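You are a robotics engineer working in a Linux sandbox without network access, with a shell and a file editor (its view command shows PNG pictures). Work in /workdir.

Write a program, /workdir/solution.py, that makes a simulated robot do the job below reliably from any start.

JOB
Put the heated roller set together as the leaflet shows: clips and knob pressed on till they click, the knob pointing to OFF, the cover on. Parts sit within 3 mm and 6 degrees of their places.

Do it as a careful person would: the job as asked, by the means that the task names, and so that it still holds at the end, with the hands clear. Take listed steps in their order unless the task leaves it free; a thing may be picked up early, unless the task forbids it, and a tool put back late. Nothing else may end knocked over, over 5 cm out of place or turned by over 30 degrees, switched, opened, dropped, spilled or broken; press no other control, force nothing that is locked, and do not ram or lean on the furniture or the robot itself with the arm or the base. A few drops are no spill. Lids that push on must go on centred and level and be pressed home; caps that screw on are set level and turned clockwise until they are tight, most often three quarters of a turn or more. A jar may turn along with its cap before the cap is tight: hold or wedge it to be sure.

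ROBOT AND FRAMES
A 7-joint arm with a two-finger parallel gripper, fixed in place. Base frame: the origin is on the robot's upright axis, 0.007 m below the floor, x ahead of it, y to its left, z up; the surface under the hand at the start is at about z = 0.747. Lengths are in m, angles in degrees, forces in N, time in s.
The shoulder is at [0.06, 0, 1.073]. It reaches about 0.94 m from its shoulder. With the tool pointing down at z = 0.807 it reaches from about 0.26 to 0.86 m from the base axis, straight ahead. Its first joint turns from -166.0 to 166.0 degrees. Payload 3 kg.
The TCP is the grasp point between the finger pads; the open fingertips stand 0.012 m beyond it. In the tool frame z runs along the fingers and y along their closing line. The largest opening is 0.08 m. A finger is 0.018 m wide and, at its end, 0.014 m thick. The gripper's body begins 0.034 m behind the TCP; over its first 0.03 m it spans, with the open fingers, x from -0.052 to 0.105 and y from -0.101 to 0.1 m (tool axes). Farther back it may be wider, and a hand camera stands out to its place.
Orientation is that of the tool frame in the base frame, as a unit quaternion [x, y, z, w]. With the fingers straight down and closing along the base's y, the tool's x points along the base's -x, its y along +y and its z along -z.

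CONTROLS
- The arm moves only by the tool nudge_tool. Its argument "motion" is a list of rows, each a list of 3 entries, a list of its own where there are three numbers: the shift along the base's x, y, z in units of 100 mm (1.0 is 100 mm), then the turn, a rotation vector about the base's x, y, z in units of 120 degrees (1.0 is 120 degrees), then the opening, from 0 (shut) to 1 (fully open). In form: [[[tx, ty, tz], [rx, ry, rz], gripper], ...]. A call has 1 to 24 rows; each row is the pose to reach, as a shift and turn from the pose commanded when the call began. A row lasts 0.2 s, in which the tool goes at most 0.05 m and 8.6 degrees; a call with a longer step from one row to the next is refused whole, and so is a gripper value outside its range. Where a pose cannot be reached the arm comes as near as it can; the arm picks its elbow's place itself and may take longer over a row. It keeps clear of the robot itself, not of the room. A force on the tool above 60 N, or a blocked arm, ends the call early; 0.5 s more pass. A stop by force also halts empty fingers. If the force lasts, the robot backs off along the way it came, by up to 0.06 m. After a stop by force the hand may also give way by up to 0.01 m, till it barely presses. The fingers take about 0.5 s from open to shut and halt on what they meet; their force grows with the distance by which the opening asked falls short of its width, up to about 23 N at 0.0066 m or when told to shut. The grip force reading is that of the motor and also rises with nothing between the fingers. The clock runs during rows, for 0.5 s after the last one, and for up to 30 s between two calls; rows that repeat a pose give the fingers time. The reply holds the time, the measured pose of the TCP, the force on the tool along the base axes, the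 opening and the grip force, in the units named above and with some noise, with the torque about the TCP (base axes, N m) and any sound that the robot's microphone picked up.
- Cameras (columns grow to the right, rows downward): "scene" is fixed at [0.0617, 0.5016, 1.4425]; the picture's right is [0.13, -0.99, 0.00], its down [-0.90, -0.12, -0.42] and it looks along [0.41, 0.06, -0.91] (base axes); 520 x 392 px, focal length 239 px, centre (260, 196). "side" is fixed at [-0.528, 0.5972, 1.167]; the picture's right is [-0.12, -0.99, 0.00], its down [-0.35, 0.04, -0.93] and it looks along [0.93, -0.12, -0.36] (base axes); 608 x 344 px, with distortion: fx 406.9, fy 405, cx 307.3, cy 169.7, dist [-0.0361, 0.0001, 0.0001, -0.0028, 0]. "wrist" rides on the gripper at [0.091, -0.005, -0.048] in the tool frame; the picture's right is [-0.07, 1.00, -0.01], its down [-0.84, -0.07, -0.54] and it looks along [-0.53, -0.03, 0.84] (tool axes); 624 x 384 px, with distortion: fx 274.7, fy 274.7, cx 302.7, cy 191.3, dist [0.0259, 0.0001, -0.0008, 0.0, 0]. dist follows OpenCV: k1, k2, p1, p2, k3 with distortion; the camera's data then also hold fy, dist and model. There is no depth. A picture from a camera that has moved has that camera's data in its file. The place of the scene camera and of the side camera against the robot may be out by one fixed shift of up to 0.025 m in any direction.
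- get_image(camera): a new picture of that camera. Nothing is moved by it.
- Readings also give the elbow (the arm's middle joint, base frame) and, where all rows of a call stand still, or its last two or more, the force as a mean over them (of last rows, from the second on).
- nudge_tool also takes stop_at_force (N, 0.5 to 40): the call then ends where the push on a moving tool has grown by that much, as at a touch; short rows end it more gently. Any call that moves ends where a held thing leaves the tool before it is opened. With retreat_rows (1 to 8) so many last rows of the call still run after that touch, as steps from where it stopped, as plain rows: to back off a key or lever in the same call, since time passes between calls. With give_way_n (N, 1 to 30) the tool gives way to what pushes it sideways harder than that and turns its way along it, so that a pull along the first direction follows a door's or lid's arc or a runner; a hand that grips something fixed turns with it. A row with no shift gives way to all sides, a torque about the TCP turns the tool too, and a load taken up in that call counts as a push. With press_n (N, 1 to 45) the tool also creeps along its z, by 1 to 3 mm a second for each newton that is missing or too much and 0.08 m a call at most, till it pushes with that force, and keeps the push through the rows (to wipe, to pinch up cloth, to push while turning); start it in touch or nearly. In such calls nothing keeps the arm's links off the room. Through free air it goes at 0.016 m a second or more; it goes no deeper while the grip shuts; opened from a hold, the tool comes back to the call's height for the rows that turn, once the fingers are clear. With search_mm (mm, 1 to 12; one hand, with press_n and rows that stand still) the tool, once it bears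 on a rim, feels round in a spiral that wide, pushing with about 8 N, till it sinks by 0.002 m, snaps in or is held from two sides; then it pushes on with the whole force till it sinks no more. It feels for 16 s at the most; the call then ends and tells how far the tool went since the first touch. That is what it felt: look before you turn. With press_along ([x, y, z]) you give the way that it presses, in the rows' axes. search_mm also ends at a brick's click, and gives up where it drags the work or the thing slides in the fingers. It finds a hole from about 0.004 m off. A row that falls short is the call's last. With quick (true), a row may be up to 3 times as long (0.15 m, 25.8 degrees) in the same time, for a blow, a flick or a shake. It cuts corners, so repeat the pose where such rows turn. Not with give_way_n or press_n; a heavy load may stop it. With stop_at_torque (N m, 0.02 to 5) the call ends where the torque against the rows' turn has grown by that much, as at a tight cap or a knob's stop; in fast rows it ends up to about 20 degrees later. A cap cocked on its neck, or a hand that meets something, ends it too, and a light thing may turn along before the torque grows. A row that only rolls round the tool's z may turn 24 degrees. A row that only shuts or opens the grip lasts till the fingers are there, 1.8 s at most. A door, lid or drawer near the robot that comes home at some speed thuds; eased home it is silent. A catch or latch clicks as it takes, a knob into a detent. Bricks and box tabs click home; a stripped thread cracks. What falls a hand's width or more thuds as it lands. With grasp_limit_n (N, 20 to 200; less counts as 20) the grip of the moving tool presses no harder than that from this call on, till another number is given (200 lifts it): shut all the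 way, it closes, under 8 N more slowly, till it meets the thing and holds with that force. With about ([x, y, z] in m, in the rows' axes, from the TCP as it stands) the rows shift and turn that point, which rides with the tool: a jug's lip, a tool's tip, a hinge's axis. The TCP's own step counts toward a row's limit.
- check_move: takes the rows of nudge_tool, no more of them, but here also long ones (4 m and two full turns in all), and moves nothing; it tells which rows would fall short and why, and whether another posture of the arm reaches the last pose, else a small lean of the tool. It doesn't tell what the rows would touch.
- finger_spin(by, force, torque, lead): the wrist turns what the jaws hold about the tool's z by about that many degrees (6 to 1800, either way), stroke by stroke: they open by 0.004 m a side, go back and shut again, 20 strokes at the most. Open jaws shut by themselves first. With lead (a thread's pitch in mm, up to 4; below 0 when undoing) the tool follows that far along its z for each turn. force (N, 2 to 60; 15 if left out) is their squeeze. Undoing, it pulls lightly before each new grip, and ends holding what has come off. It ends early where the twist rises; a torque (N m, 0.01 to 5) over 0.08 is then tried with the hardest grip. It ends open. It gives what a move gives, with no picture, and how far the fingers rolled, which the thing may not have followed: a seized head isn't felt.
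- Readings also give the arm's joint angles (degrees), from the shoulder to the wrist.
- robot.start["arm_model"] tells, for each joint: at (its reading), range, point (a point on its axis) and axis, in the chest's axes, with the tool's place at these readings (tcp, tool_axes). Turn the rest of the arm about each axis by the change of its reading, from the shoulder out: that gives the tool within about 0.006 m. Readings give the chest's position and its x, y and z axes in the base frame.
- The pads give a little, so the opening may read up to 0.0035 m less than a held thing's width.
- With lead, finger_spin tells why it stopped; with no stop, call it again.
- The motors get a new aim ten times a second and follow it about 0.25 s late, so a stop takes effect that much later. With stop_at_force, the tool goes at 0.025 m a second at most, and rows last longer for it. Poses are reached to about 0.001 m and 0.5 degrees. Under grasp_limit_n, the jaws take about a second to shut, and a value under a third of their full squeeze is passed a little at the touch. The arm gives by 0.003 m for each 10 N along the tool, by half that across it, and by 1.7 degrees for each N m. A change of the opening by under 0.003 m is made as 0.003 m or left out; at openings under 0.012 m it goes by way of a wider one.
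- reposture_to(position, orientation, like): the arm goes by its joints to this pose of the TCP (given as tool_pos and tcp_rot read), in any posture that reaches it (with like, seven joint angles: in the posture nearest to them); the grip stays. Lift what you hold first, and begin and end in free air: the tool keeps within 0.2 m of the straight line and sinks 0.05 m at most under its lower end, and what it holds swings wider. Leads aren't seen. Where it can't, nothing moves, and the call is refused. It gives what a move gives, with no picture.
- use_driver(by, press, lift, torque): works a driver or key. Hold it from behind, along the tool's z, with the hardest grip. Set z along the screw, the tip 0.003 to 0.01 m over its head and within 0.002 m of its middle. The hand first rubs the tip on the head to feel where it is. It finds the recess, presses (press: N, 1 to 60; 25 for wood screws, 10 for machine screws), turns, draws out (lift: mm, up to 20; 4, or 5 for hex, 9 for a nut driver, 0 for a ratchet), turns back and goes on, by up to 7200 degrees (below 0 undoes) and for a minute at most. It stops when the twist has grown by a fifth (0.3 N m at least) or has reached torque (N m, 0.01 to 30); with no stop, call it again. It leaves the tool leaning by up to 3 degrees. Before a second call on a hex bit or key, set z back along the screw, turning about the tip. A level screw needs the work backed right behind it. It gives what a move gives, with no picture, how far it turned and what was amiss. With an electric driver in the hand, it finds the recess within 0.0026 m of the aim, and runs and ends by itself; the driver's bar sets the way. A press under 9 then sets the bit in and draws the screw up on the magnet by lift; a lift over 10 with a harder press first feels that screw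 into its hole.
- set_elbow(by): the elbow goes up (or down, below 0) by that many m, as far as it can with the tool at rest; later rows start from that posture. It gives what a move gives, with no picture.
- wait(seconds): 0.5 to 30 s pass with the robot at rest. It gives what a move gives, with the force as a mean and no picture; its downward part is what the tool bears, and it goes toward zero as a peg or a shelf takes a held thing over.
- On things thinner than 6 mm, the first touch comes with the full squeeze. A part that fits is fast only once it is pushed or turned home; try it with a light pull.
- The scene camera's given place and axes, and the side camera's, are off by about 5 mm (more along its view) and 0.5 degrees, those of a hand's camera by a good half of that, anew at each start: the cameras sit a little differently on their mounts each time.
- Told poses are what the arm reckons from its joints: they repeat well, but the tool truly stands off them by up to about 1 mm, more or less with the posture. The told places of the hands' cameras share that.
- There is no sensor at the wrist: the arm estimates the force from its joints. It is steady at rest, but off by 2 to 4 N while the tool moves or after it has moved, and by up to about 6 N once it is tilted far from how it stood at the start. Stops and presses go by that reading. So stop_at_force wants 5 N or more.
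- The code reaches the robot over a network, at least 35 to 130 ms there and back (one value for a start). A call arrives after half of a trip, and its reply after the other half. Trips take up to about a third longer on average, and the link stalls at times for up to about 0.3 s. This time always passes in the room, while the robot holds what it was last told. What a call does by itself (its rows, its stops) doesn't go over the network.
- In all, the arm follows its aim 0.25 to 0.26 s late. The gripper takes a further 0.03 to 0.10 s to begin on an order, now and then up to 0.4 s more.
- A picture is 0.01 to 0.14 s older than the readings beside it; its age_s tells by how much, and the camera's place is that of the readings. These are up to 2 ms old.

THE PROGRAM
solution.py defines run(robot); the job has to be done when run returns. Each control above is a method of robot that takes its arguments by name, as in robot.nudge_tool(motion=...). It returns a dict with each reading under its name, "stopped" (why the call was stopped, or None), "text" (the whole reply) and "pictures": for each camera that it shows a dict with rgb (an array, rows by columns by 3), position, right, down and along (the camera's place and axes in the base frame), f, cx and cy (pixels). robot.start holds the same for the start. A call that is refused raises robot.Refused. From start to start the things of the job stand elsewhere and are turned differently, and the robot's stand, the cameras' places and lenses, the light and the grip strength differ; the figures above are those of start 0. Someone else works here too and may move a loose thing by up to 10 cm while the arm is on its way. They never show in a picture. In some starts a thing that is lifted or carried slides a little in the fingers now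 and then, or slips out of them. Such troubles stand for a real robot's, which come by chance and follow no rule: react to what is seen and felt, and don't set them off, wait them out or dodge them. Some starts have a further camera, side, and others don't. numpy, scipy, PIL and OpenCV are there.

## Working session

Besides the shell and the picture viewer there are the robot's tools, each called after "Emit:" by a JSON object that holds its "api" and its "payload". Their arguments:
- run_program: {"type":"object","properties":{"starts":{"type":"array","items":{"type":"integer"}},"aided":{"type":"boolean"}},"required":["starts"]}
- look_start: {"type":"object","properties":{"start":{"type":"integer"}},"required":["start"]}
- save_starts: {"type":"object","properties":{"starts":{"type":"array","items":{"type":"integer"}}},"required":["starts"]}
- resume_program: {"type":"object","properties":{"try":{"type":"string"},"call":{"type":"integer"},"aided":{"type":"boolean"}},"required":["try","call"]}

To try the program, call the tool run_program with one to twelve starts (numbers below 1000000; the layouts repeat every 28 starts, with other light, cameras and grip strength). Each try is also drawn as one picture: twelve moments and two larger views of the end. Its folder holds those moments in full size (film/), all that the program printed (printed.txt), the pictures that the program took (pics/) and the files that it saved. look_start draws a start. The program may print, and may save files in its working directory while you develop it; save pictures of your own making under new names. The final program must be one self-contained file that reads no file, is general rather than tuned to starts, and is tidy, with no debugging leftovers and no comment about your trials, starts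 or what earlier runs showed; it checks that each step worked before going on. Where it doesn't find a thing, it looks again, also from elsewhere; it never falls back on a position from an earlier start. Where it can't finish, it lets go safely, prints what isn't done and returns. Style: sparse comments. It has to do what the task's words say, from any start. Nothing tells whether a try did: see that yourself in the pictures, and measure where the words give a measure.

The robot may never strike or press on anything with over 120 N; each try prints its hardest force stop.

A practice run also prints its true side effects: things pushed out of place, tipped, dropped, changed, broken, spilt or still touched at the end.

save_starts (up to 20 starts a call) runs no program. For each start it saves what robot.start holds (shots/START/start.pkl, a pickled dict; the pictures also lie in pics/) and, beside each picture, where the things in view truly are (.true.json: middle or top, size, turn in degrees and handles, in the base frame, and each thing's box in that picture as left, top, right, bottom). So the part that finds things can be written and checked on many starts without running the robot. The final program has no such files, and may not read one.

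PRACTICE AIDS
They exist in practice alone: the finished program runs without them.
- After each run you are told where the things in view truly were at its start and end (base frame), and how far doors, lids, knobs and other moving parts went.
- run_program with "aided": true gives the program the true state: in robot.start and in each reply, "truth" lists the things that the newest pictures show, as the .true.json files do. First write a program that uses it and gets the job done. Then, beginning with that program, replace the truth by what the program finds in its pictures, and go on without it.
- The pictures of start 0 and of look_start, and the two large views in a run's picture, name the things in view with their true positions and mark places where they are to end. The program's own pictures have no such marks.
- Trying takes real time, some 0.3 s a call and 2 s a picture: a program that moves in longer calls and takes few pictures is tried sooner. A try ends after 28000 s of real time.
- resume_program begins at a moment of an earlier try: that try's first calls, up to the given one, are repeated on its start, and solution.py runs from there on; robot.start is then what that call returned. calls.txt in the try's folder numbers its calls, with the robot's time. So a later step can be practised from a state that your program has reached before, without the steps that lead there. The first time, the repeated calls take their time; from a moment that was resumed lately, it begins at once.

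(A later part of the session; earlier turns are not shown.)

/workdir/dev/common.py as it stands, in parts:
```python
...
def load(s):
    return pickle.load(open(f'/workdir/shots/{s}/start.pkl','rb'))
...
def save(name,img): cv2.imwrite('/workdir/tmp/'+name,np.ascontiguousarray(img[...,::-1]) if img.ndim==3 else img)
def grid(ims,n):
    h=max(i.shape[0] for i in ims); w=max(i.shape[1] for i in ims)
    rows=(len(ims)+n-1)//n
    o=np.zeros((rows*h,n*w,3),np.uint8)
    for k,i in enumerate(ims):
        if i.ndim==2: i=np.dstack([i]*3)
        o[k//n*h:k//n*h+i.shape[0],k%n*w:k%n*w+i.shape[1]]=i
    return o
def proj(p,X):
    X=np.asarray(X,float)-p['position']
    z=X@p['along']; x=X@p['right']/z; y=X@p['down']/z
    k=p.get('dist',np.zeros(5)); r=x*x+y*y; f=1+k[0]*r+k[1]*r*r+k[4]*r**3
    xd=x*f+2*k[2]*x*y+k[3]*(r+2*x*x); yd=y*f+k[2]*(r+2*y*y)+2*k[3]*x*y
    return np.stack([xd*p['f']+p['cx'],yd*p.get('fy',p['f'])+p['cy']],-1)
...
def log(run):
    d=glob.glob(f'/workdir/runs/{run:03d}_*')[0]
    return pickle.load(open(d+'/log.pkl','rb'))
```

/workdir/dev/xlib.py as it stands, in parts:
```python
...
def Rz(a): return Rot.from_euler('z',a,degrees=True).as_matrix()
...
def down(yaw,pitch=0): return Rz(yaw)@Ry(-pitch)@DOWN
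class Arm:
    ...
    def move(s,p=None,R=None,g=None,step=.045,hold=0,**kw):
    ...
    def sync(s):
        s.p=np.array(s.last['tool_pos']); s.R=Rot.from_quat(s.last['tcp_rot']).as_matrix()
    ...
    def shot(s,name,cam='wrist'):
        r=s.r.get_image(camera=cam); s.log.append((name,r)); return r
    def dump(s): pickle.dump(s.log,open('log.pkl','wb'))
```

View /workdir/tmp/a.png

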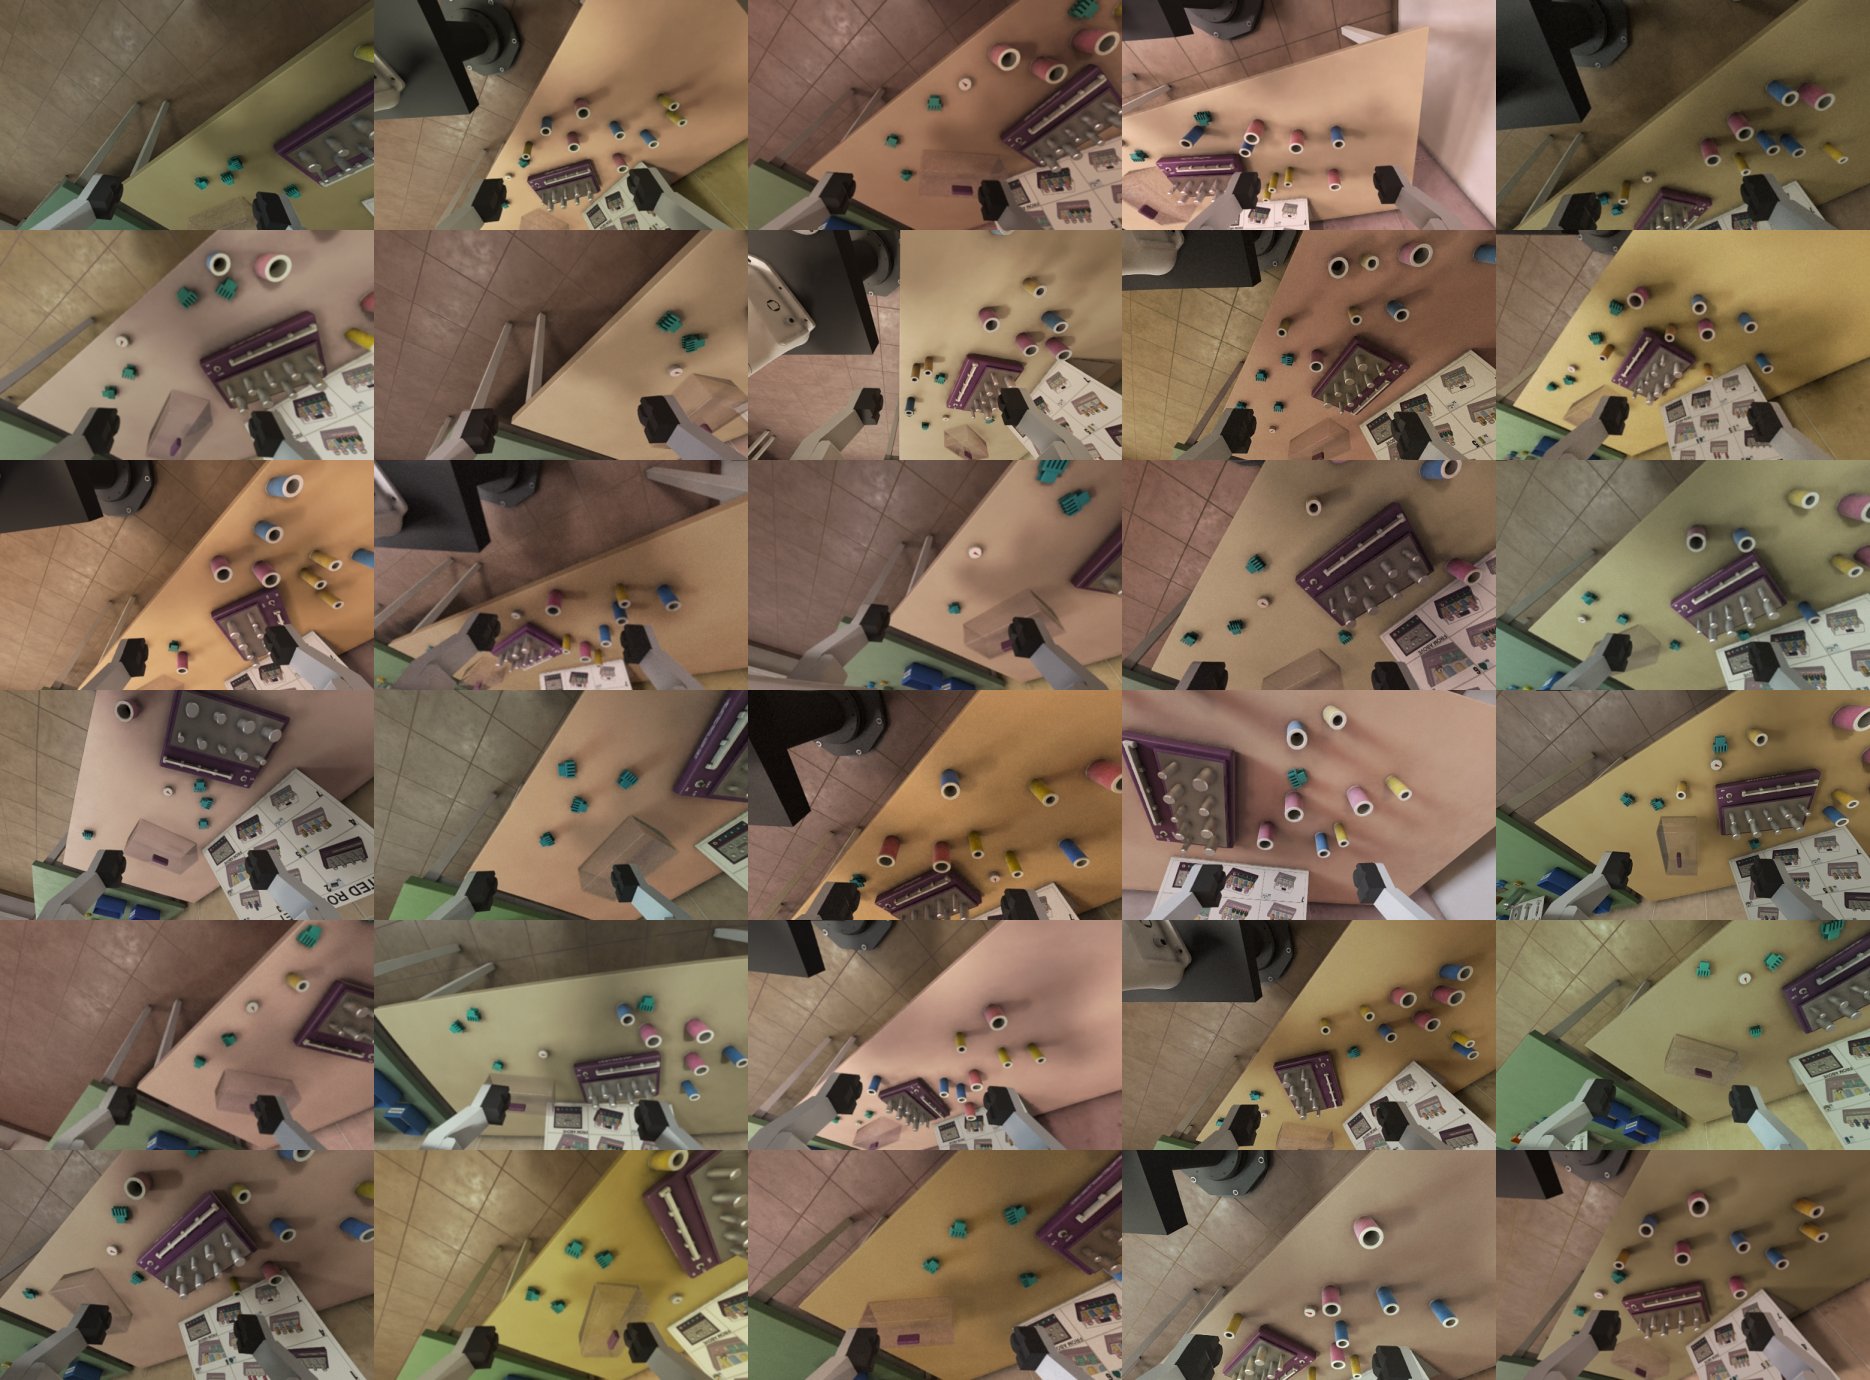

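```bash
cd /workdir/dev; cat >> common.py <<'E'
def ray(p,uv):
    K=np.array([[p['f'],0,p['cx']],[0,p.get('fy',p['f']),p['cy']],[0,0,1]])
    x,y=cv2.undistortPoints(np.array([[uv]],float),K,np.array(p.get('dist',np.zeros(5))))[0,0]
    d=p['along']+x*p['right']+y*p['down']; return d/np.linalg.norm(d)
def tri(ps,uvs):
    A=np.zeros((3,3));b=np.zeros(3)
    for p,uv in zip(ps,uvs):
        if uv is None: continue
        d=ray(p,uv); M=np.eye(3)-np.outer(d,d); A+=M;b+=M@p['position']
    return np.linalg.solve(A,b)
np.set_printoptions(precision=3,suppress=True,linewidth=200)
E
cat > t.py <<'E'
from common import *
from xlib import *
L=log(4); ps=[r['pictures']['wrist'] for n,r in L if n=='base']
off=[(0,0),(966,0),(0,690)]
def T(*q):
    uv=[None if a is None else (623-((a[0]-o[0]+.5)/2.3-.5+100),383-((a[1]-o[1]+.5)/2.3-.5+40)) for a,o in zip(q,off)]
    return (Rz(33)@(tri(ps,uv)-[.428,.421,.738])*1000/.988).round(1)
for q in zip([(288,230),(448,243),(609,260),(769,275),(243,384),(378,396),(514,410),(649,422),(784,436)],[(1286,221),(1426,235),(1566,247),(1707,262),(1226,328),(1356,340),(1485,353),(1617,366),(1747,379)],[(339,935),(465,947),(593,957),(721,968),(279,986),(401,997),(525,1009),(650,1019),(771,1031)]): print('post',T(*q))
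print('plate',T((222,450),(1181,441),(212,1109)),T((790,503),(1770,497),(819,1163)),T((259,194),(1254,250),None),T((806,246),(1739,296),None))
print('rim',T((214,460),(1167,451),(195,1118)),T((799,515),(1784,510),(833,1175)))
print('rail',T((190,545),(1125,531),(143,1167)),T((655,597),(1643,586),(697,1218)))
print('shaft',T((741,601),(1739,593),(809,1228)),T((736,597),(1734,601),(802,1250)))
print('top',T((180,603),(1088,615),(76,1254)),T((808,662),(1830,684),(929,1334)))
print('div',T((308,578),(1249,570),(268,1209)),T((420,589),(1376,582),(408,1222)),T((532,600),(1503,595),(551,1235)))
L=log(5)
ps=[r['pictures']['wrist'] for n,r in L if n in('shaft','rail')]
ims=[]
for p,(u,v) in zip([ps[0],ps[1],ps[2],ps[4],ps[5],ps[5]],[(330,170),(330,165),(320,190),(510,185),(350,260),(440,280)]):
    im=p['rgb'][::-1,::-1][v-60:v+60,u-90:u+90]; ims.append((255*(cv2.resize(im,None,fx=3.2,fy=3.2,interpolation=cv2.INTER_CUBIC)/255.)**.6).astype(np.uint8))
save('a.png',grid(ims,3))
E
python3 t.py
```

```text
post [-80.7  50.8  74.1]
post [-26.9  51.6  73.4]
post [26.9 50.8 74.7]
post [80.7 50.8 74.8]
post [-87.2  -1.5  73.9]
post [-43.4  -1.1  73.7]
post [ 0.3 -1.3 73.7]
post [44.1 -1.1 74. ]
post [87.6 -1.4 74.1]
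plate [-106.4  -25.6   35.3] [107.  -24.9  36.2] [-112.5   78.2   26.7] [114.5  78.8  26.3]
rim [-110.2  -29.7   34. ] [111.3 -29.   35. ]
rail [-111.6  -60.6   38. ] [ 57.1 -61.9  40.8]
shaft [ 89.5 -61.1  39.8] [ 90.4 -61.4  31.2]
top [-118.8  -85.1   25.8] [120.9 -83.8  26. ]
div [-68.9 -68.4  34.6] [-27.5 -68.   34.8] [ 13.8 -67.9  35.1]
```

View /workdir/tmp/a.png

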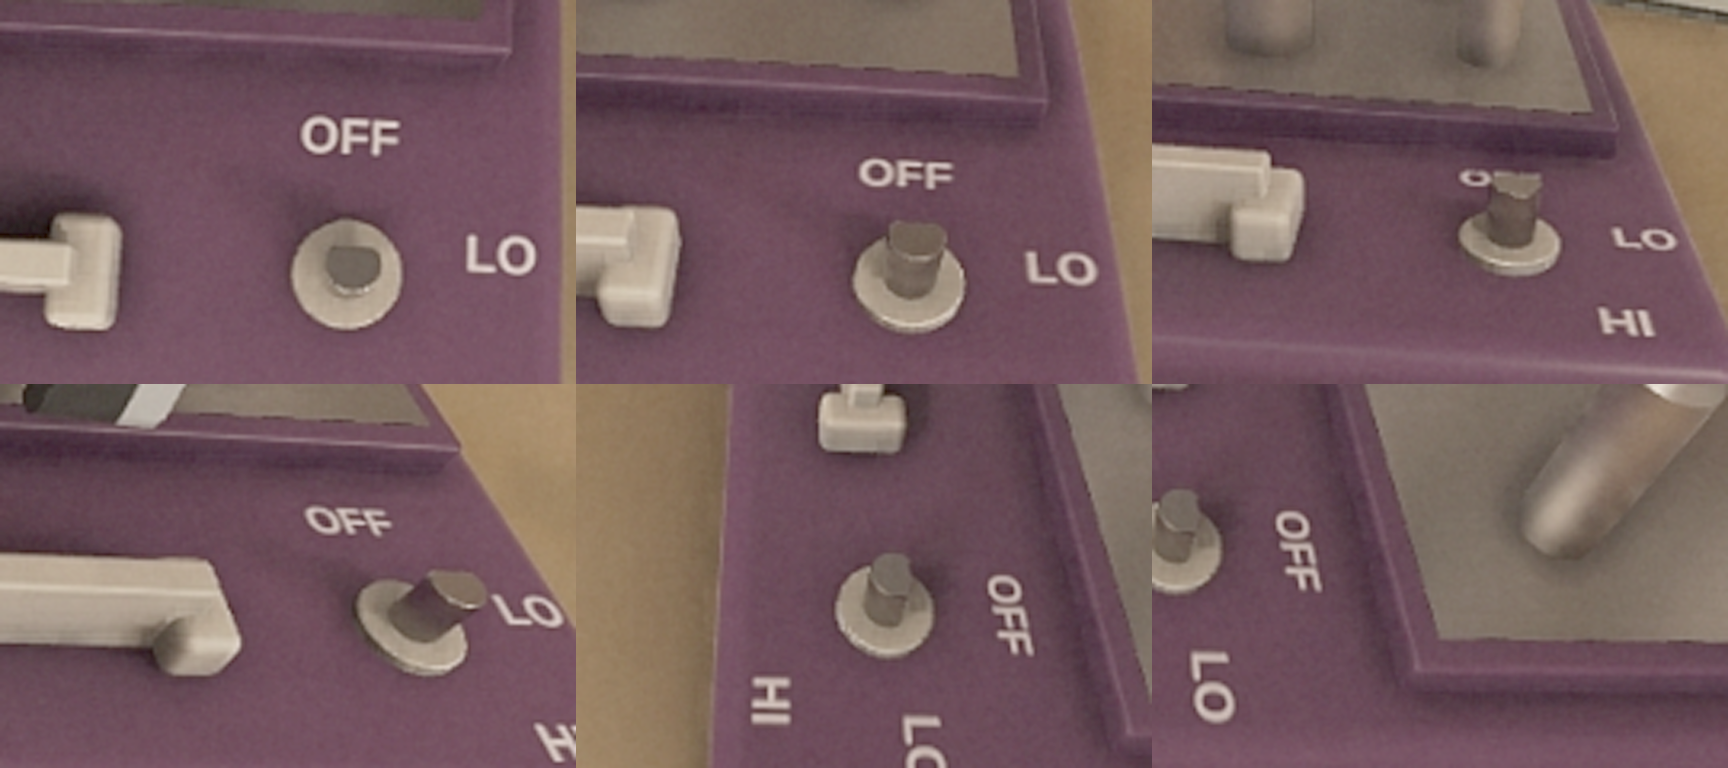

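```bash
cd /workdir; cat > dev/x1.py <<'E'
import time
def run(robot):
    a=Arm(robot)
    if a.p[1]>.3:
        P=np.array([.43,.56,1.12])
        a.move([.33,.45,1.12],down(52))
        a.move(P,down(52,90))
        for roll in (0,90,0,-90,-179):
            a.move(P,down(52,90)@Rz(roll)); a.log.append(('pose',a.last)); a.shot('hand','scene')
        a.move(P,down(52,90)@Rz(-90),0); 
        a.move(P,down(52,90),0); a.log.append(('pose',a.last)); a.shot('hand','scene')
        for g in (0,.25,.5,.75,1):
            a.move(g=g); a.log.append(('pose',a.last)); a.shot('fing')
    else:
        zt=robot.start['truth'][0]['foot_top_z'][0]; print(zt,a.cp)
        P=np.array([.55,.46,zt])
        a.move(P+[0,0,.2],down(0))
        def probe(R,h,g):
            a.move(P+[0,0,.09],g=g);a.move(P+[0,0,.09],R);a.move(P+[0,0,h],R)
            t=time.time()
            r=robot.nudge_tool(motion=[[[0,0,-h*10*k/12],[0,0,0],g] for k in range(1,13)],stop_at_force=6); a.last=r; a.sync()
            return round(r['tool_pos'][2]-zt,4),r['force'],r['torque'],r['joint angles'],r['stopped'][:90] if r['stopped'] else None,round(time.time()-t,2)
        for g in (0,1): print(0,g,probe(down(0),.025,g))
        print(a.last['text'])
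        for pt in (15,25,30,35,40): print(pt,probe(down(0,pt),.05,.5))
        a.move(P+[0,0,.12],down(0)); a.move(P+[0,0,.12],down(90));a.move(P+[0,0,.12],down(179))
        for pt in (-20,-30,-40,-45,-50,-55,-60): print(pt,probe(down(179,pt),.05,.5))
        a.move(P+[0,0,.12],down(179));a.move(P+[0,0,.12],down(90))
        P[1]-=.08
        for pt in (-45,-55,-60,-65): print(pt,probe(down(100,pt),.05,.5))
        a.move(P+[0,0,.12],down(90))
        print(robot.check_move(motion=[[[3,0,0],[0,0,0],1]]))
        print(robot.check_move(motion=[[[.3,0,0],[0,0,0],1]]))
    a.dump()
E
cat dev/xlib.py dev/x1.py > solution.py
```

```text
(no output)
```

Emit:
{"api": "run_program", "payload": {"starts": [10,20], "aided": true}}

```text
start 10: the program ran to its end; ended at 28 s after 25 calls; force stops 0; side effects: none; picture: runs/006_start10/film.png
truly, at the start (base frame, m): plum roller base middle [0.438, 0.475, 0.779], turned 150.0 degrees; pink set roller middle [0.121, 0.405, 0.771], turned 101.0 degrees; blue set roller middle [0.053, 0.692, 0.771], turned -47.0 degrees; pink set roller middle [0.106, 0.546, 0.771], turned 110.0 degrees; pink set roller middle [0.353, 0.36, 0.771], turned 72.0 degrees; yellow set roller middle [0.116, 0.465, 0.771], turned 130.0 degrees; blue set roller middle [0.215, 0.539, 0.771], turned 56.0 degrees; yellow set roller middle [0.224, 0.448, 0.771], turned 5.0 degrees; blue set roller middle [0.109, 0.688, 0.771], turned 171.0 degrees; yellow set roller middle [0.253, 0.283, 0.771], turned -154.0 degrees; clear roller cover middle [0.761, 0.355, 0.789], turned -44.0 degrees; teal claw clip middle [0.363, 0.274, 0.752], turned -9.0 degrees; teal claw clip middle [0.573, 0.081, 0.752], turned -40.0 degrees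; teal claw clip middle [0.572, 0.219, 0.752], turned -94.0 degrees; teal claw clip middle [0.426, 0.186, 0.752], turned -98.0 degrees; cream heat knob middle [0.712, 0.175, 0.749], turned -149.0 degrees
truly, at the end (base frame, m): plum roller base middle [0.438, 0.475, 0.779], turned 150.0 degrees; pink set roller middle [0.121, 0.405, 0.771], turned 101.0 degrees; blue set roller middle [0.053, 0.692, 0.771], turned -47.0 degrees; pink set roller middle [0.106, 0.546, 0.771], turned 110.0 degrees; pink set roller middle [0.353, 0.36, 0.771], turned 72.0 degrees; yellow set roller middle [0.116, 0.465, 0.771], turned 130.0 degrees; blue set roller middle [0.215, 0.539, 0.771], turned 56.0 degrees; yellow set roller middle [0.224, 0.448, 0.771], turned 5.0 degrees; blue set roller middle [0.109, 0.688, 0.771], turned 171.0 degrees; yellow set roller middle [0.253, 0.283, 0.771], turned -154.0 degrees; clear roller cover middle [0.761, 0.355, 0.789], turned -44.0 degrees; teal claw clip middle [0.363, 0.274, 0.752], turned -9.0 degrees; teal claw clip middle [0.573, 0.081, 0.752], turned -40.0 degrees; teal claw clip middle [0.572, 0.219, 0.752], turned -94.0 degrees; teal claw clip middle [0.426, 0.186, 0.752], turned -98.0 degrees; cream heat knob middle [0.712, 0.175, 0.749], turned -149.0 degrees

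start 20: the program ran to its end; ended at 123 s after 81 calls; force stops 0; side effects: none; picture: runs/006_start20/film.png
truly, at the start (base frame, m): plum roller base middle [0.604, -0.147, 0.779], turned -10.0 degrees; pink set roller middle [0.687, 0.006, 0.771], turned -82.0 degrees; blue set roller middle [0.72, 0.139, 0.771], turned -59.0 degrees; pink set roller middle [0.602, 0.066, 0.771], turned -96.0 degrees; pink set roller middle [0.586, 0.198, 0.771], turned 95.0 degrees; yellow set roller middle [0.435, 0.12, 0.771], turned 94.0 degrees; blue set roller middle [0.385, -0.115, 0.771], turned -156.0 degrees; yellow set roller middle [0.685, 0.18, 0.771], turned 118.0 degrees; blue set roller middle [0.462, 0.066, 0.771], turned -76.0 degrees; yellow set roller middle [0.553, 0.269, 0.771], turned -144.0 degrees; clear roller cover middle [0.581, -0.376, 0.789], turned -26.0 degrees; teal claw clip middle [0.44, -0.289, 0.752], turned -150.0 degrees; teal claw clip middle [0.547, 0.073, 0.752], turned -154.0 degrees; teal claw clip middle [0.401, -0.23, 0.752], turned 68.0 degrees; teal claw clip middle [0.356, -0.152, 0.752], turned -138.0 degrees; cream heat knob middle [0.321, -0.408, 0.749], turned -174.0 degrees
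truly, at the end (base frame, m): plum roller base middle [0.604, -0.147, 0.779], turned -10.0 degrees; pink set roller middle [0.687, 0.006, 0.771], turned -82.0 degrees; blue set roller middle [0.72, 0.139, 0.771], turned -59.0 degrees; pink set roller middle [0.602, 0.066, 0.771], turned -96.0 degrees; pink set roller middle [0.586, 0.198, 0.771], turned 95.0 degrees; yellow set roller middle [0.435, 0.12, 0.771], turned 94.0 degrees; blue set roller middle [0.385, -0.115, 0.771], turned -156.0 degrees; yellow set roller middle [0.685, 0.18, 0.771], turned 118.0 degrees; blue set roller middle [0.462, 0.066, 0.771], turned -76.0 degrees; yellow set roller middle [0.553, 0.269, 0.771], turned -144.0 degrees; clear roller cover middle [0.581, -0.376, 0.789], turned -26.0 degrees; teal claw clip middle [0.44, -0.289, 0.752], turned -150.0 degrees; teal claw clip middle [0.547, 0.073, 0.752], turned -154.0 degrees; teal claw clip middle [0.401, -0.23, 0.752], turned 68.0 degrees; teal claw clip middle [0.356, -0.152, 0.752], turned -138.0 degrees; cream heat knob middle [0.321, -0.408, 0.749], turned -174.0 degrees
.742, 0.757]}], 'pictures': {}}
{'stopped': None, 'text': 'every row is in reach', 'every row is in reach': '', 'truth': [{'name': 'plum roller base', 'centre': [0.604, -0.147, 0.779], 'size': [0.245, 0.177, 0.074], 'yaw': -10.0, 'tilt': 0, 'foot_top_z': [0.742, 0.816]}, {'name': 'pink set roller', 'centre': [0.687, 0.006, 0.771], 'size': [0.036, 0.036, 0.058], 'yaw': -82.0, 'tilt': 0, 'foot_top_z': [0.742, 0.8]}, {'name': 'blue set roller', 'centre': [0.72, 0.139, 0.771], 'size': [0.029, 0.029, 0.058], 'yaw': -59.0, 'tilt': 0, 'foot_top_z': [0.742, 0.8]}, {'name': 'pink set roller', 'centre': [0.602, 0.066, 0.771], 'size': [0.036, 0.036, 0.058], 'yaw': -96.0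, 'tilt': 0, 'foot_top_z': [0.742, 0.8]}, {'name': 'pink set roller', 'centre': [0.586, 0.198, 0.771], 'size': [0.036, 0.036, 0.058], 'yaw': 95.0, 'tilt': 0, 'foot_top_z': [0.742, 0.8]}, {'name': 'yellow set roller', 'centre': [0.435, 0.12, 0.771], 'size': [0.024, 0.024, 0.058], 'yaw': 94.0, 'tilt': 0, 'foot_top_z': [0.742, 0.8]}, {'name': 'blue set roller', 'centre': [0.385, -0.115, 0.771], 'size': [0.029, 0.029, 0.058], 'yaw': -156.0, 'tilt': 0, 'foot_top_z': [0.742, 0.8]}, {'name': 'yellow set roller', 'centre': [0.685, 0.18, 0.771], 'size': [0.024, 0.024, 0.058], 'yaw': 118.0, 'tilt': 0, 'foot_top_z': [0.742, 0.8]}, {'name': 'blue set roller', 'centre': [0.462, 0.066, 0.771], 'size': [0.029, 0.029, 0.058], 'yaw': -76.0, 'tilt': 0, 'foot_top_z': [0.742, 0.8]}, {'name': 'yellow set roller', 'centre': [0.553, 0.269, 0.771], 'size': [0.024, 0.024, 0.058], 'yaw': -144.0, 'tilt': 0, 'foot_top_z': [0.742, 0.8]}, {'name': 'clear roller cover', 'centre': [0.581, -0.376, 0.789], 'size': [0.232, 0.118, 0.094], 'yaw': -26.0, 'tilt': 0, 'foot_top_z': [0.742, 0.836]}, {'name': 'teal claw clip', 'centre': [0.44, -0.289, 0.752], 'size': [0.031, 0.02, 0.032], 'yaw': -150.0, 'tilt': 90, 'foot_top_z': [0.742, 0.761]}, {'name': 'teal claw clip', 'centre': [0.547, 0.073, 0.752], 'size': [0.031, 0.02, 0.032], 'yaw': -154.0, 'tilt': 90, 'foot_top_z': [0.742, 0.761]}, {'name': 'teal claw clip', 'centre': [0.401, -0.23, 0.752], 'size': [0.031, 0.02, 0.032], 'yaw': 68.0, 'tilt': 90, 'foot_top_z': [0.742, 0.761]}, {'name': 'teal claw clip', 'centre': [0.356, -0.152, 0.752], 'size': [0.031, 0.02, 0.032], 'yaw': -138.0, 'tilt': 90, 'foot_top_z': [0.742, 0.761]}, {'name': 'cream heat knob', 'centre': [0.321, -0.408, 0.749], 'size': [0.026, 0.026, 0.015], 'yaw': -174.0, 'tilt': 0, 'foot_top_z': [0.742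, 0.757]}], 'pictures': {}}
```

```bash
cd /workdir/dev; cut -c1-330 ../runs/006_start20/printed.txt | grep -v chest; cat > t.py <<'E'
from common import *
from xlib import *
L=pickle.load(open('../runs/006_start10/log.pkl','rb'))
ims=[]
for i,(n,r) in enumerate(L):
    if n!='hand': continue
    p=r['pictures']['scene']; q=L[i-1][1]; R=Rot.from_quat(q['tcp_rot']).as_matrix(); P=np.array(q['tool_pos'])
    k=len(ims)
    ax=1 if abs(R[2,0])>.7 else 0
    u,v=np.meshgrid(np.arange(-300,300)*.0005,np.arange(-500,60)*.0005)
    X=P+u[...,None]*R[:,ax]+v[...,None]*R[:,2]
    m=proj(p,X).astype(np.float32)-.5
    im=cv2.remap(p['rgb'],m,None,cv2.INTER_CUBIC); im=(255*(im/255.)**.7).astype(np.uint8)
    for a in range(20,600,40):
        for b in range(20,560,40): cv2.circle(im,(a,b),1,(255,0,0) if (a==300 or b==500) else (0,255,0),-1)
    cv2.putText(im,'xy'[ax]+str((R.T@(p['position']-P)).round(2)),(5,15),0,.5,(255,255,0))
    ims.append(im)
save('a.png',grid([ims[k] for k in (0,1,3,4)],2))
E
python3 t.py
```

```text
0.742 [ 0.09069444 -0.00158129 -0.04861871]
0 0 (0.0119, [-0.1, -1.2, 1.5], [0.1, -0.07, 0.01], [32.7, 49.1, 11.4, 95.2, -14.4, 37.2, 51.9], 'stopped in row 10: the force on the tool changed by as much as was asked; the commanded po', 1.18)
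0 1 (0.0119, [0.2, -1.3, 2.1], [0.19, -0.05, -0.02], [33.0, 49.0, 11.1, 95.2, -13.8, 37.1, 51.5], 'stopped in row 9: the force on the tool changed by as much as was asked; the commanded pos', 1.11)
time: 15.4
tool_pos: [0.55, 0.4601, 0.7539]
tcp_rot: [0.0, 1.0, 0.0, 0.0]
force: [0.2, -1.3, 2.1]
torque: [0.19, -0.05, -0.02]
finger_gap: 0.0796
finger_force: 0.0
joint angles: [33.0, 49.0, 11.1, 95.2, -13.8, 37.1, 51.5]
elbow: [0.2961, 0.172, 1.2191]
joints allow a turn about the tool's z of: [100.0, -280.0]
stopped in row 9: the force on the tool changed by as much as was asked; the commanded pose now lies on the row's line, as far along as the tool got
15 (0.0141, [0.9, -0.6, 2.8], [0.03, 0.09, -0.13], [43.7, 46.0, -0.6, 102.9, -27.0, 22.1, 67.8], 'stopped in row 11: the force on the tool changed by as much as was asked; the commanded po', 1.17)
25 (0.0147, [0.8, -0.4, 3.0], [0.06, 0.08, -0.16], [54.3, 46.3, -12.4, 105.4, -38.2, 14.7, 82.5], 'stopped in row 10: the force on the tool changed by as much as was asked; the commanded po', 1.04)
30 (0.015, [1.9, -2.1, 2.6], [0.32, 0.09, -0.04], [61.4, 47.7, -20.2, 106.1, -44.0, 11.1, 92.2], 'stopped in row 11: the force on the tool changed by as much as was asked; the commanded po', 1.14)
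35 (0.0151, [-0.8, -1.7, 4.0], [0.18, 0.16, -0.07], [68.8, 50.1, -28.3, 106.3, -49.6, 8.4, 102.1], 'stopped in row 10: the force on the tool changed by as much as was asked; the commanded po', 1.15)
40 (0.0235, [1.8, -0.7, 3.6], [0.09, 0.25, -0.05], [81.5, 55.2, -41.2, 109.4, -38.1, 2.2, 99.3], 'stopped in row 9: the force on the tool changed by as much as was asked; the commanded pos', 1.02)
-20 (0.0139, [1.8, 0.3, 1.5], [-0.06, 0.18, 0.16], [23.3, 49.2, 21.8, 100.6, -63.3, 31.4, -88.0], 'stopped in row 11: the force on the tool changed by as much as was asked; the commanded po', 1.09)
-30 (0.0147, [-0.9, -1.2, 3.0], [-0.04, -0.12, -0.06], [30.3, 47.2, 14.6, 101.9, -79.4, 29.7, -69.9], 'stopped in row 10: the force on the tool changed by as much as was asked; the commanded po', 1.31)
-40 (0.0148, [-1.0, -1.3, 2.5], [0.14, 0.03, -0.07], [35.7, 46.6, 10.5, 102.6, -93.2, 32.8, -54.3], 'stopped in row 10: the force on the tool changed by as much as was asked; the commanded po', 1.18)
-45 (0.0146, [-1.1, -0.2, 3.4], [0.0, 0.14, -0.2], [38.2, 46.5, 8.9, 103.0, -99.4, 35.8, -47.4], 'stopped in row 11: the force on the tool changed by as much as was asked; the commanded po', 1.1)
-50 (0.0143, [-0.1, -1.1, 5.7], [0.09, 0.19, -0.07], [40.7, 46.7, 7.6, 103.6, -104.7, 39.9, -41.2], 'stopped in row 10: the force on the tool changed by as much as was asked; the commanded po', 1.16)
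-55 (0.0165, [0.3, -1.4, 4.2], [0.12, 0.28, 0.03], [42.8, 46.9, 6.7, 104.0, -108.4, 43.9, -36.8], 'stopped in row 10: the force on the tool changed by as much as was asked; the commanded po', 1.21)
-60 (0.0222, [1.0, 0.4, 2.5], [-0.03, 0.14, -0.09], [45.1, 46.8, 5.7, 105.0, -111.5, 48.8, -32.6], 'stopped in row 8: the force on the tool changed by as much as was asked; the commanded pos', 0.92)
-45 (0.0146, [-1.1, 0.0, 2.8], [0.28, -0.08, 0.08], [41.9, 56.5, 7.4, 80.6, -41.0, 79.4, -31.0], 'stopped in row 11: the force on the tool changed by as much as was asked; the commanded po', 1.4)
-55 (0.0169, [-0.9, -0.4, 1.8], [0.5, -0.21, 0.09], [46.6, 62.7, 4.8, 71.4, -43.0, 90.4, -31.8], 'stopped in row 10: the force on the tool changed by as much as was asked; the commanded po', 1.22)
-60 (0.0223, [0.9, -0.3, 0.8], [0.41, -0.18, -0.08], [48.7, 65.3, 3.4, 67.2, -43.7, 95.5, -32.8], 'stopped in row 9: the force on the tool changed by as much as was asked; the commanded pos', 1.12)
-65 (0.0281, [-0.3, 0.2, 2.5], [0.46, -0.16, 0.13], [50.8, 68.9, 1.7, 61.7, -44.6, 101.2, -34.8], 'stopped in row 7: the force on the tool changed by as much as was asked; the commanded pos', 0.86)
{'stopped': None, 'text': 'would fall short: row 1 (row 1: the arm is stretched; short by 0.077 m and 0.0 degrees; no clear posture reaches the last pose from here)', 'would fall short': 'row 1 (row 1: the arm is stretched; short by 0.077 m and 0.0 degrees; no clear posture reaches the last pose from here)', 'truth': [{'name': '
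{'stopped': None, 'text': 'every row is in reach', 'every row is in reach': '', 'truth': [{'name': 'plum roller base', 'centre': [0.604, -0.147, 0.779], 'size': [0.245, 0.177, 0.074], 'yaw': -10.0, 'tilt': 0, 'foot_top_z': [0.742, 0.816]}, {'name': 'pink set roller', 'centre': [0.687, 0.006, 0.771], 'size': [0.036, 0.036, 0.058]
```

View /workdir/tmp/a.png

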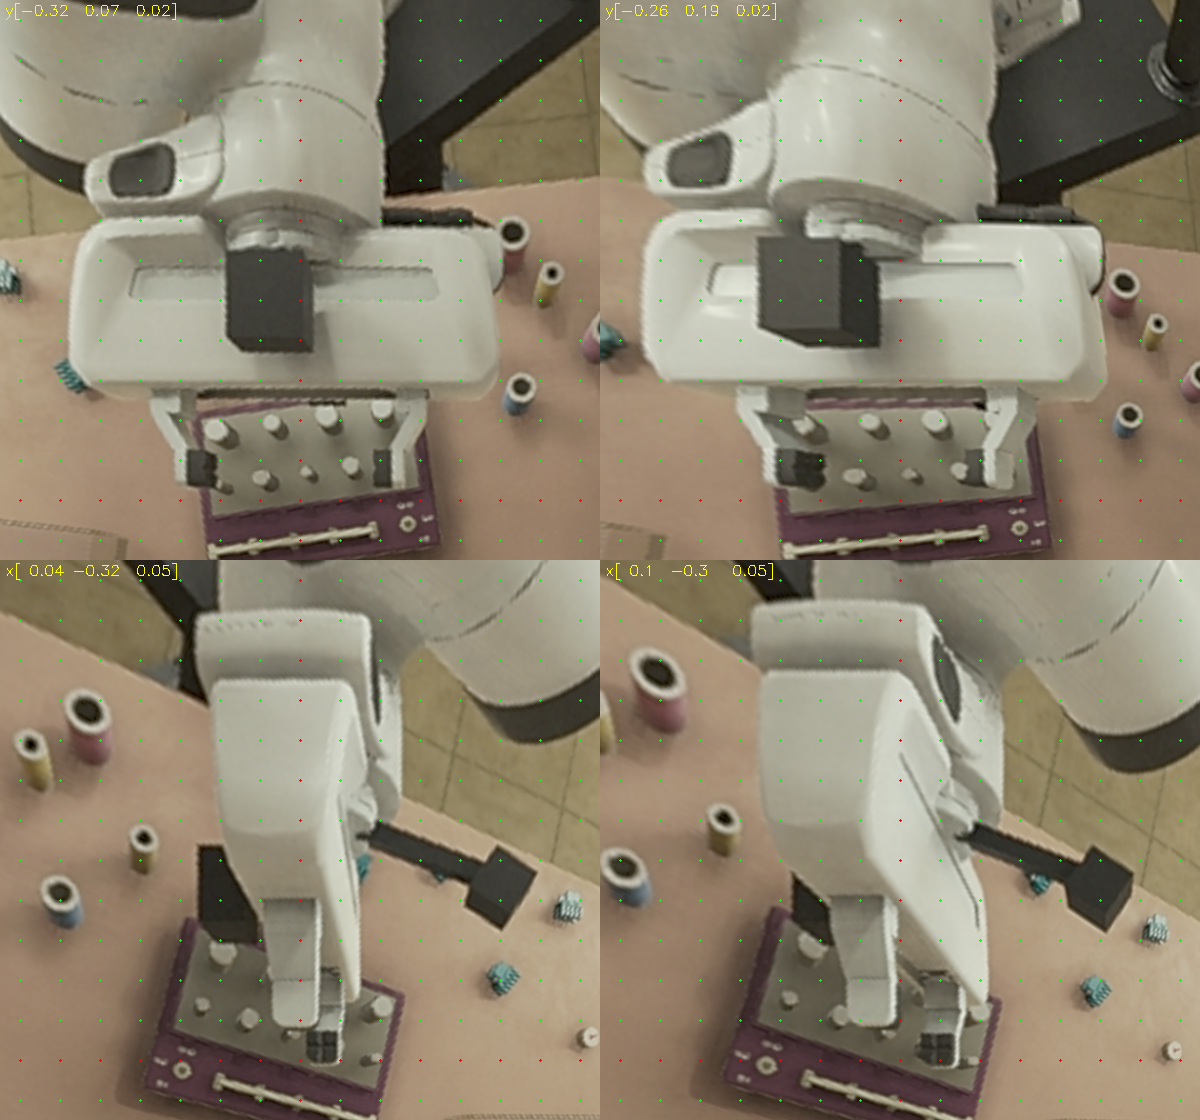

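```bash
cd /workdir
cat > dev/x1.py <<'E'
def run(robot):
    a=Arm(robot)
    T=robot.start['truth']; b=[t for t in T if 'base' in t['name']][0]
    zt=b['foot_top_z'][0]; B=np.array(b['centre'][:2]+[zt]); S=np.array([.06,0,0])
    azi=lambda p:np.degrees(np.arctan2(p[1],p[0]-.06)); rad=lambda p:np.hypot(p[0]-.06,p[1])
    az=azi(B)
    def shot(n):
        r=a.shot(n); r['pose']={k:a.last[k] for k in ('tool_pos','tcp_rot','finger_gap','joint angles')}
    a.log.append(('start',robot.start))
    for d in (45,15,-15,-45):
        a.move(S+Rz(az+d)@[.52,0,1.07],down(az+d,-10)); shot('survey')
    Bc=B-Rz(az)@[max(0,rad(B)-.66),0,0]
    for d,pt,off,h in ((-75,-15,0,.16),(0,15,-.08,.15),(0,-25,0,.15),(75,0,-.04,.15),(150,-15,0,.16)):
        a.move(Bc+Rz(az+d)@[off,0,h],down(az+d,pt)); shot('base')
    a.move(Bc+[0,0,.17],down(az))
    for n in ('pink','blue','yellow','clip','knob','cover'):
        t=min([t for t in T if n in t['name']],key=lambda t:rad(t['centre'])); c=np.array(t['centre']); az=azi(c)
        c[2]=zt+(.16 if n=='cover' else .125)
        if n=='cover': a.move(a.p+[0,0,.04])
        far=rad(c)>.77
        a.move(c-Rz(az)@[max(0,rad(c)-.77),0,0],down(az)); shot(n)
    a.dump()
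E
cat dev/xlib.py dev/x1.py > solution.py; cd dev; python3 -c "
from common import *
print(set((c,p.get('model'),len(p.get('dist',[]))) for s in range(40) for c,p in load(s)['pictures'].items()))
print(np.abs([load(s)['pictures']['wrist']['dist'] for s in range(40)]).max(0))"
```

```text
{('scene', None, 0), ('side', 'radial', 5), ('wrist', 'radial', 5)}
[0.051 0.027 0.003 0.002 0.   ]
```

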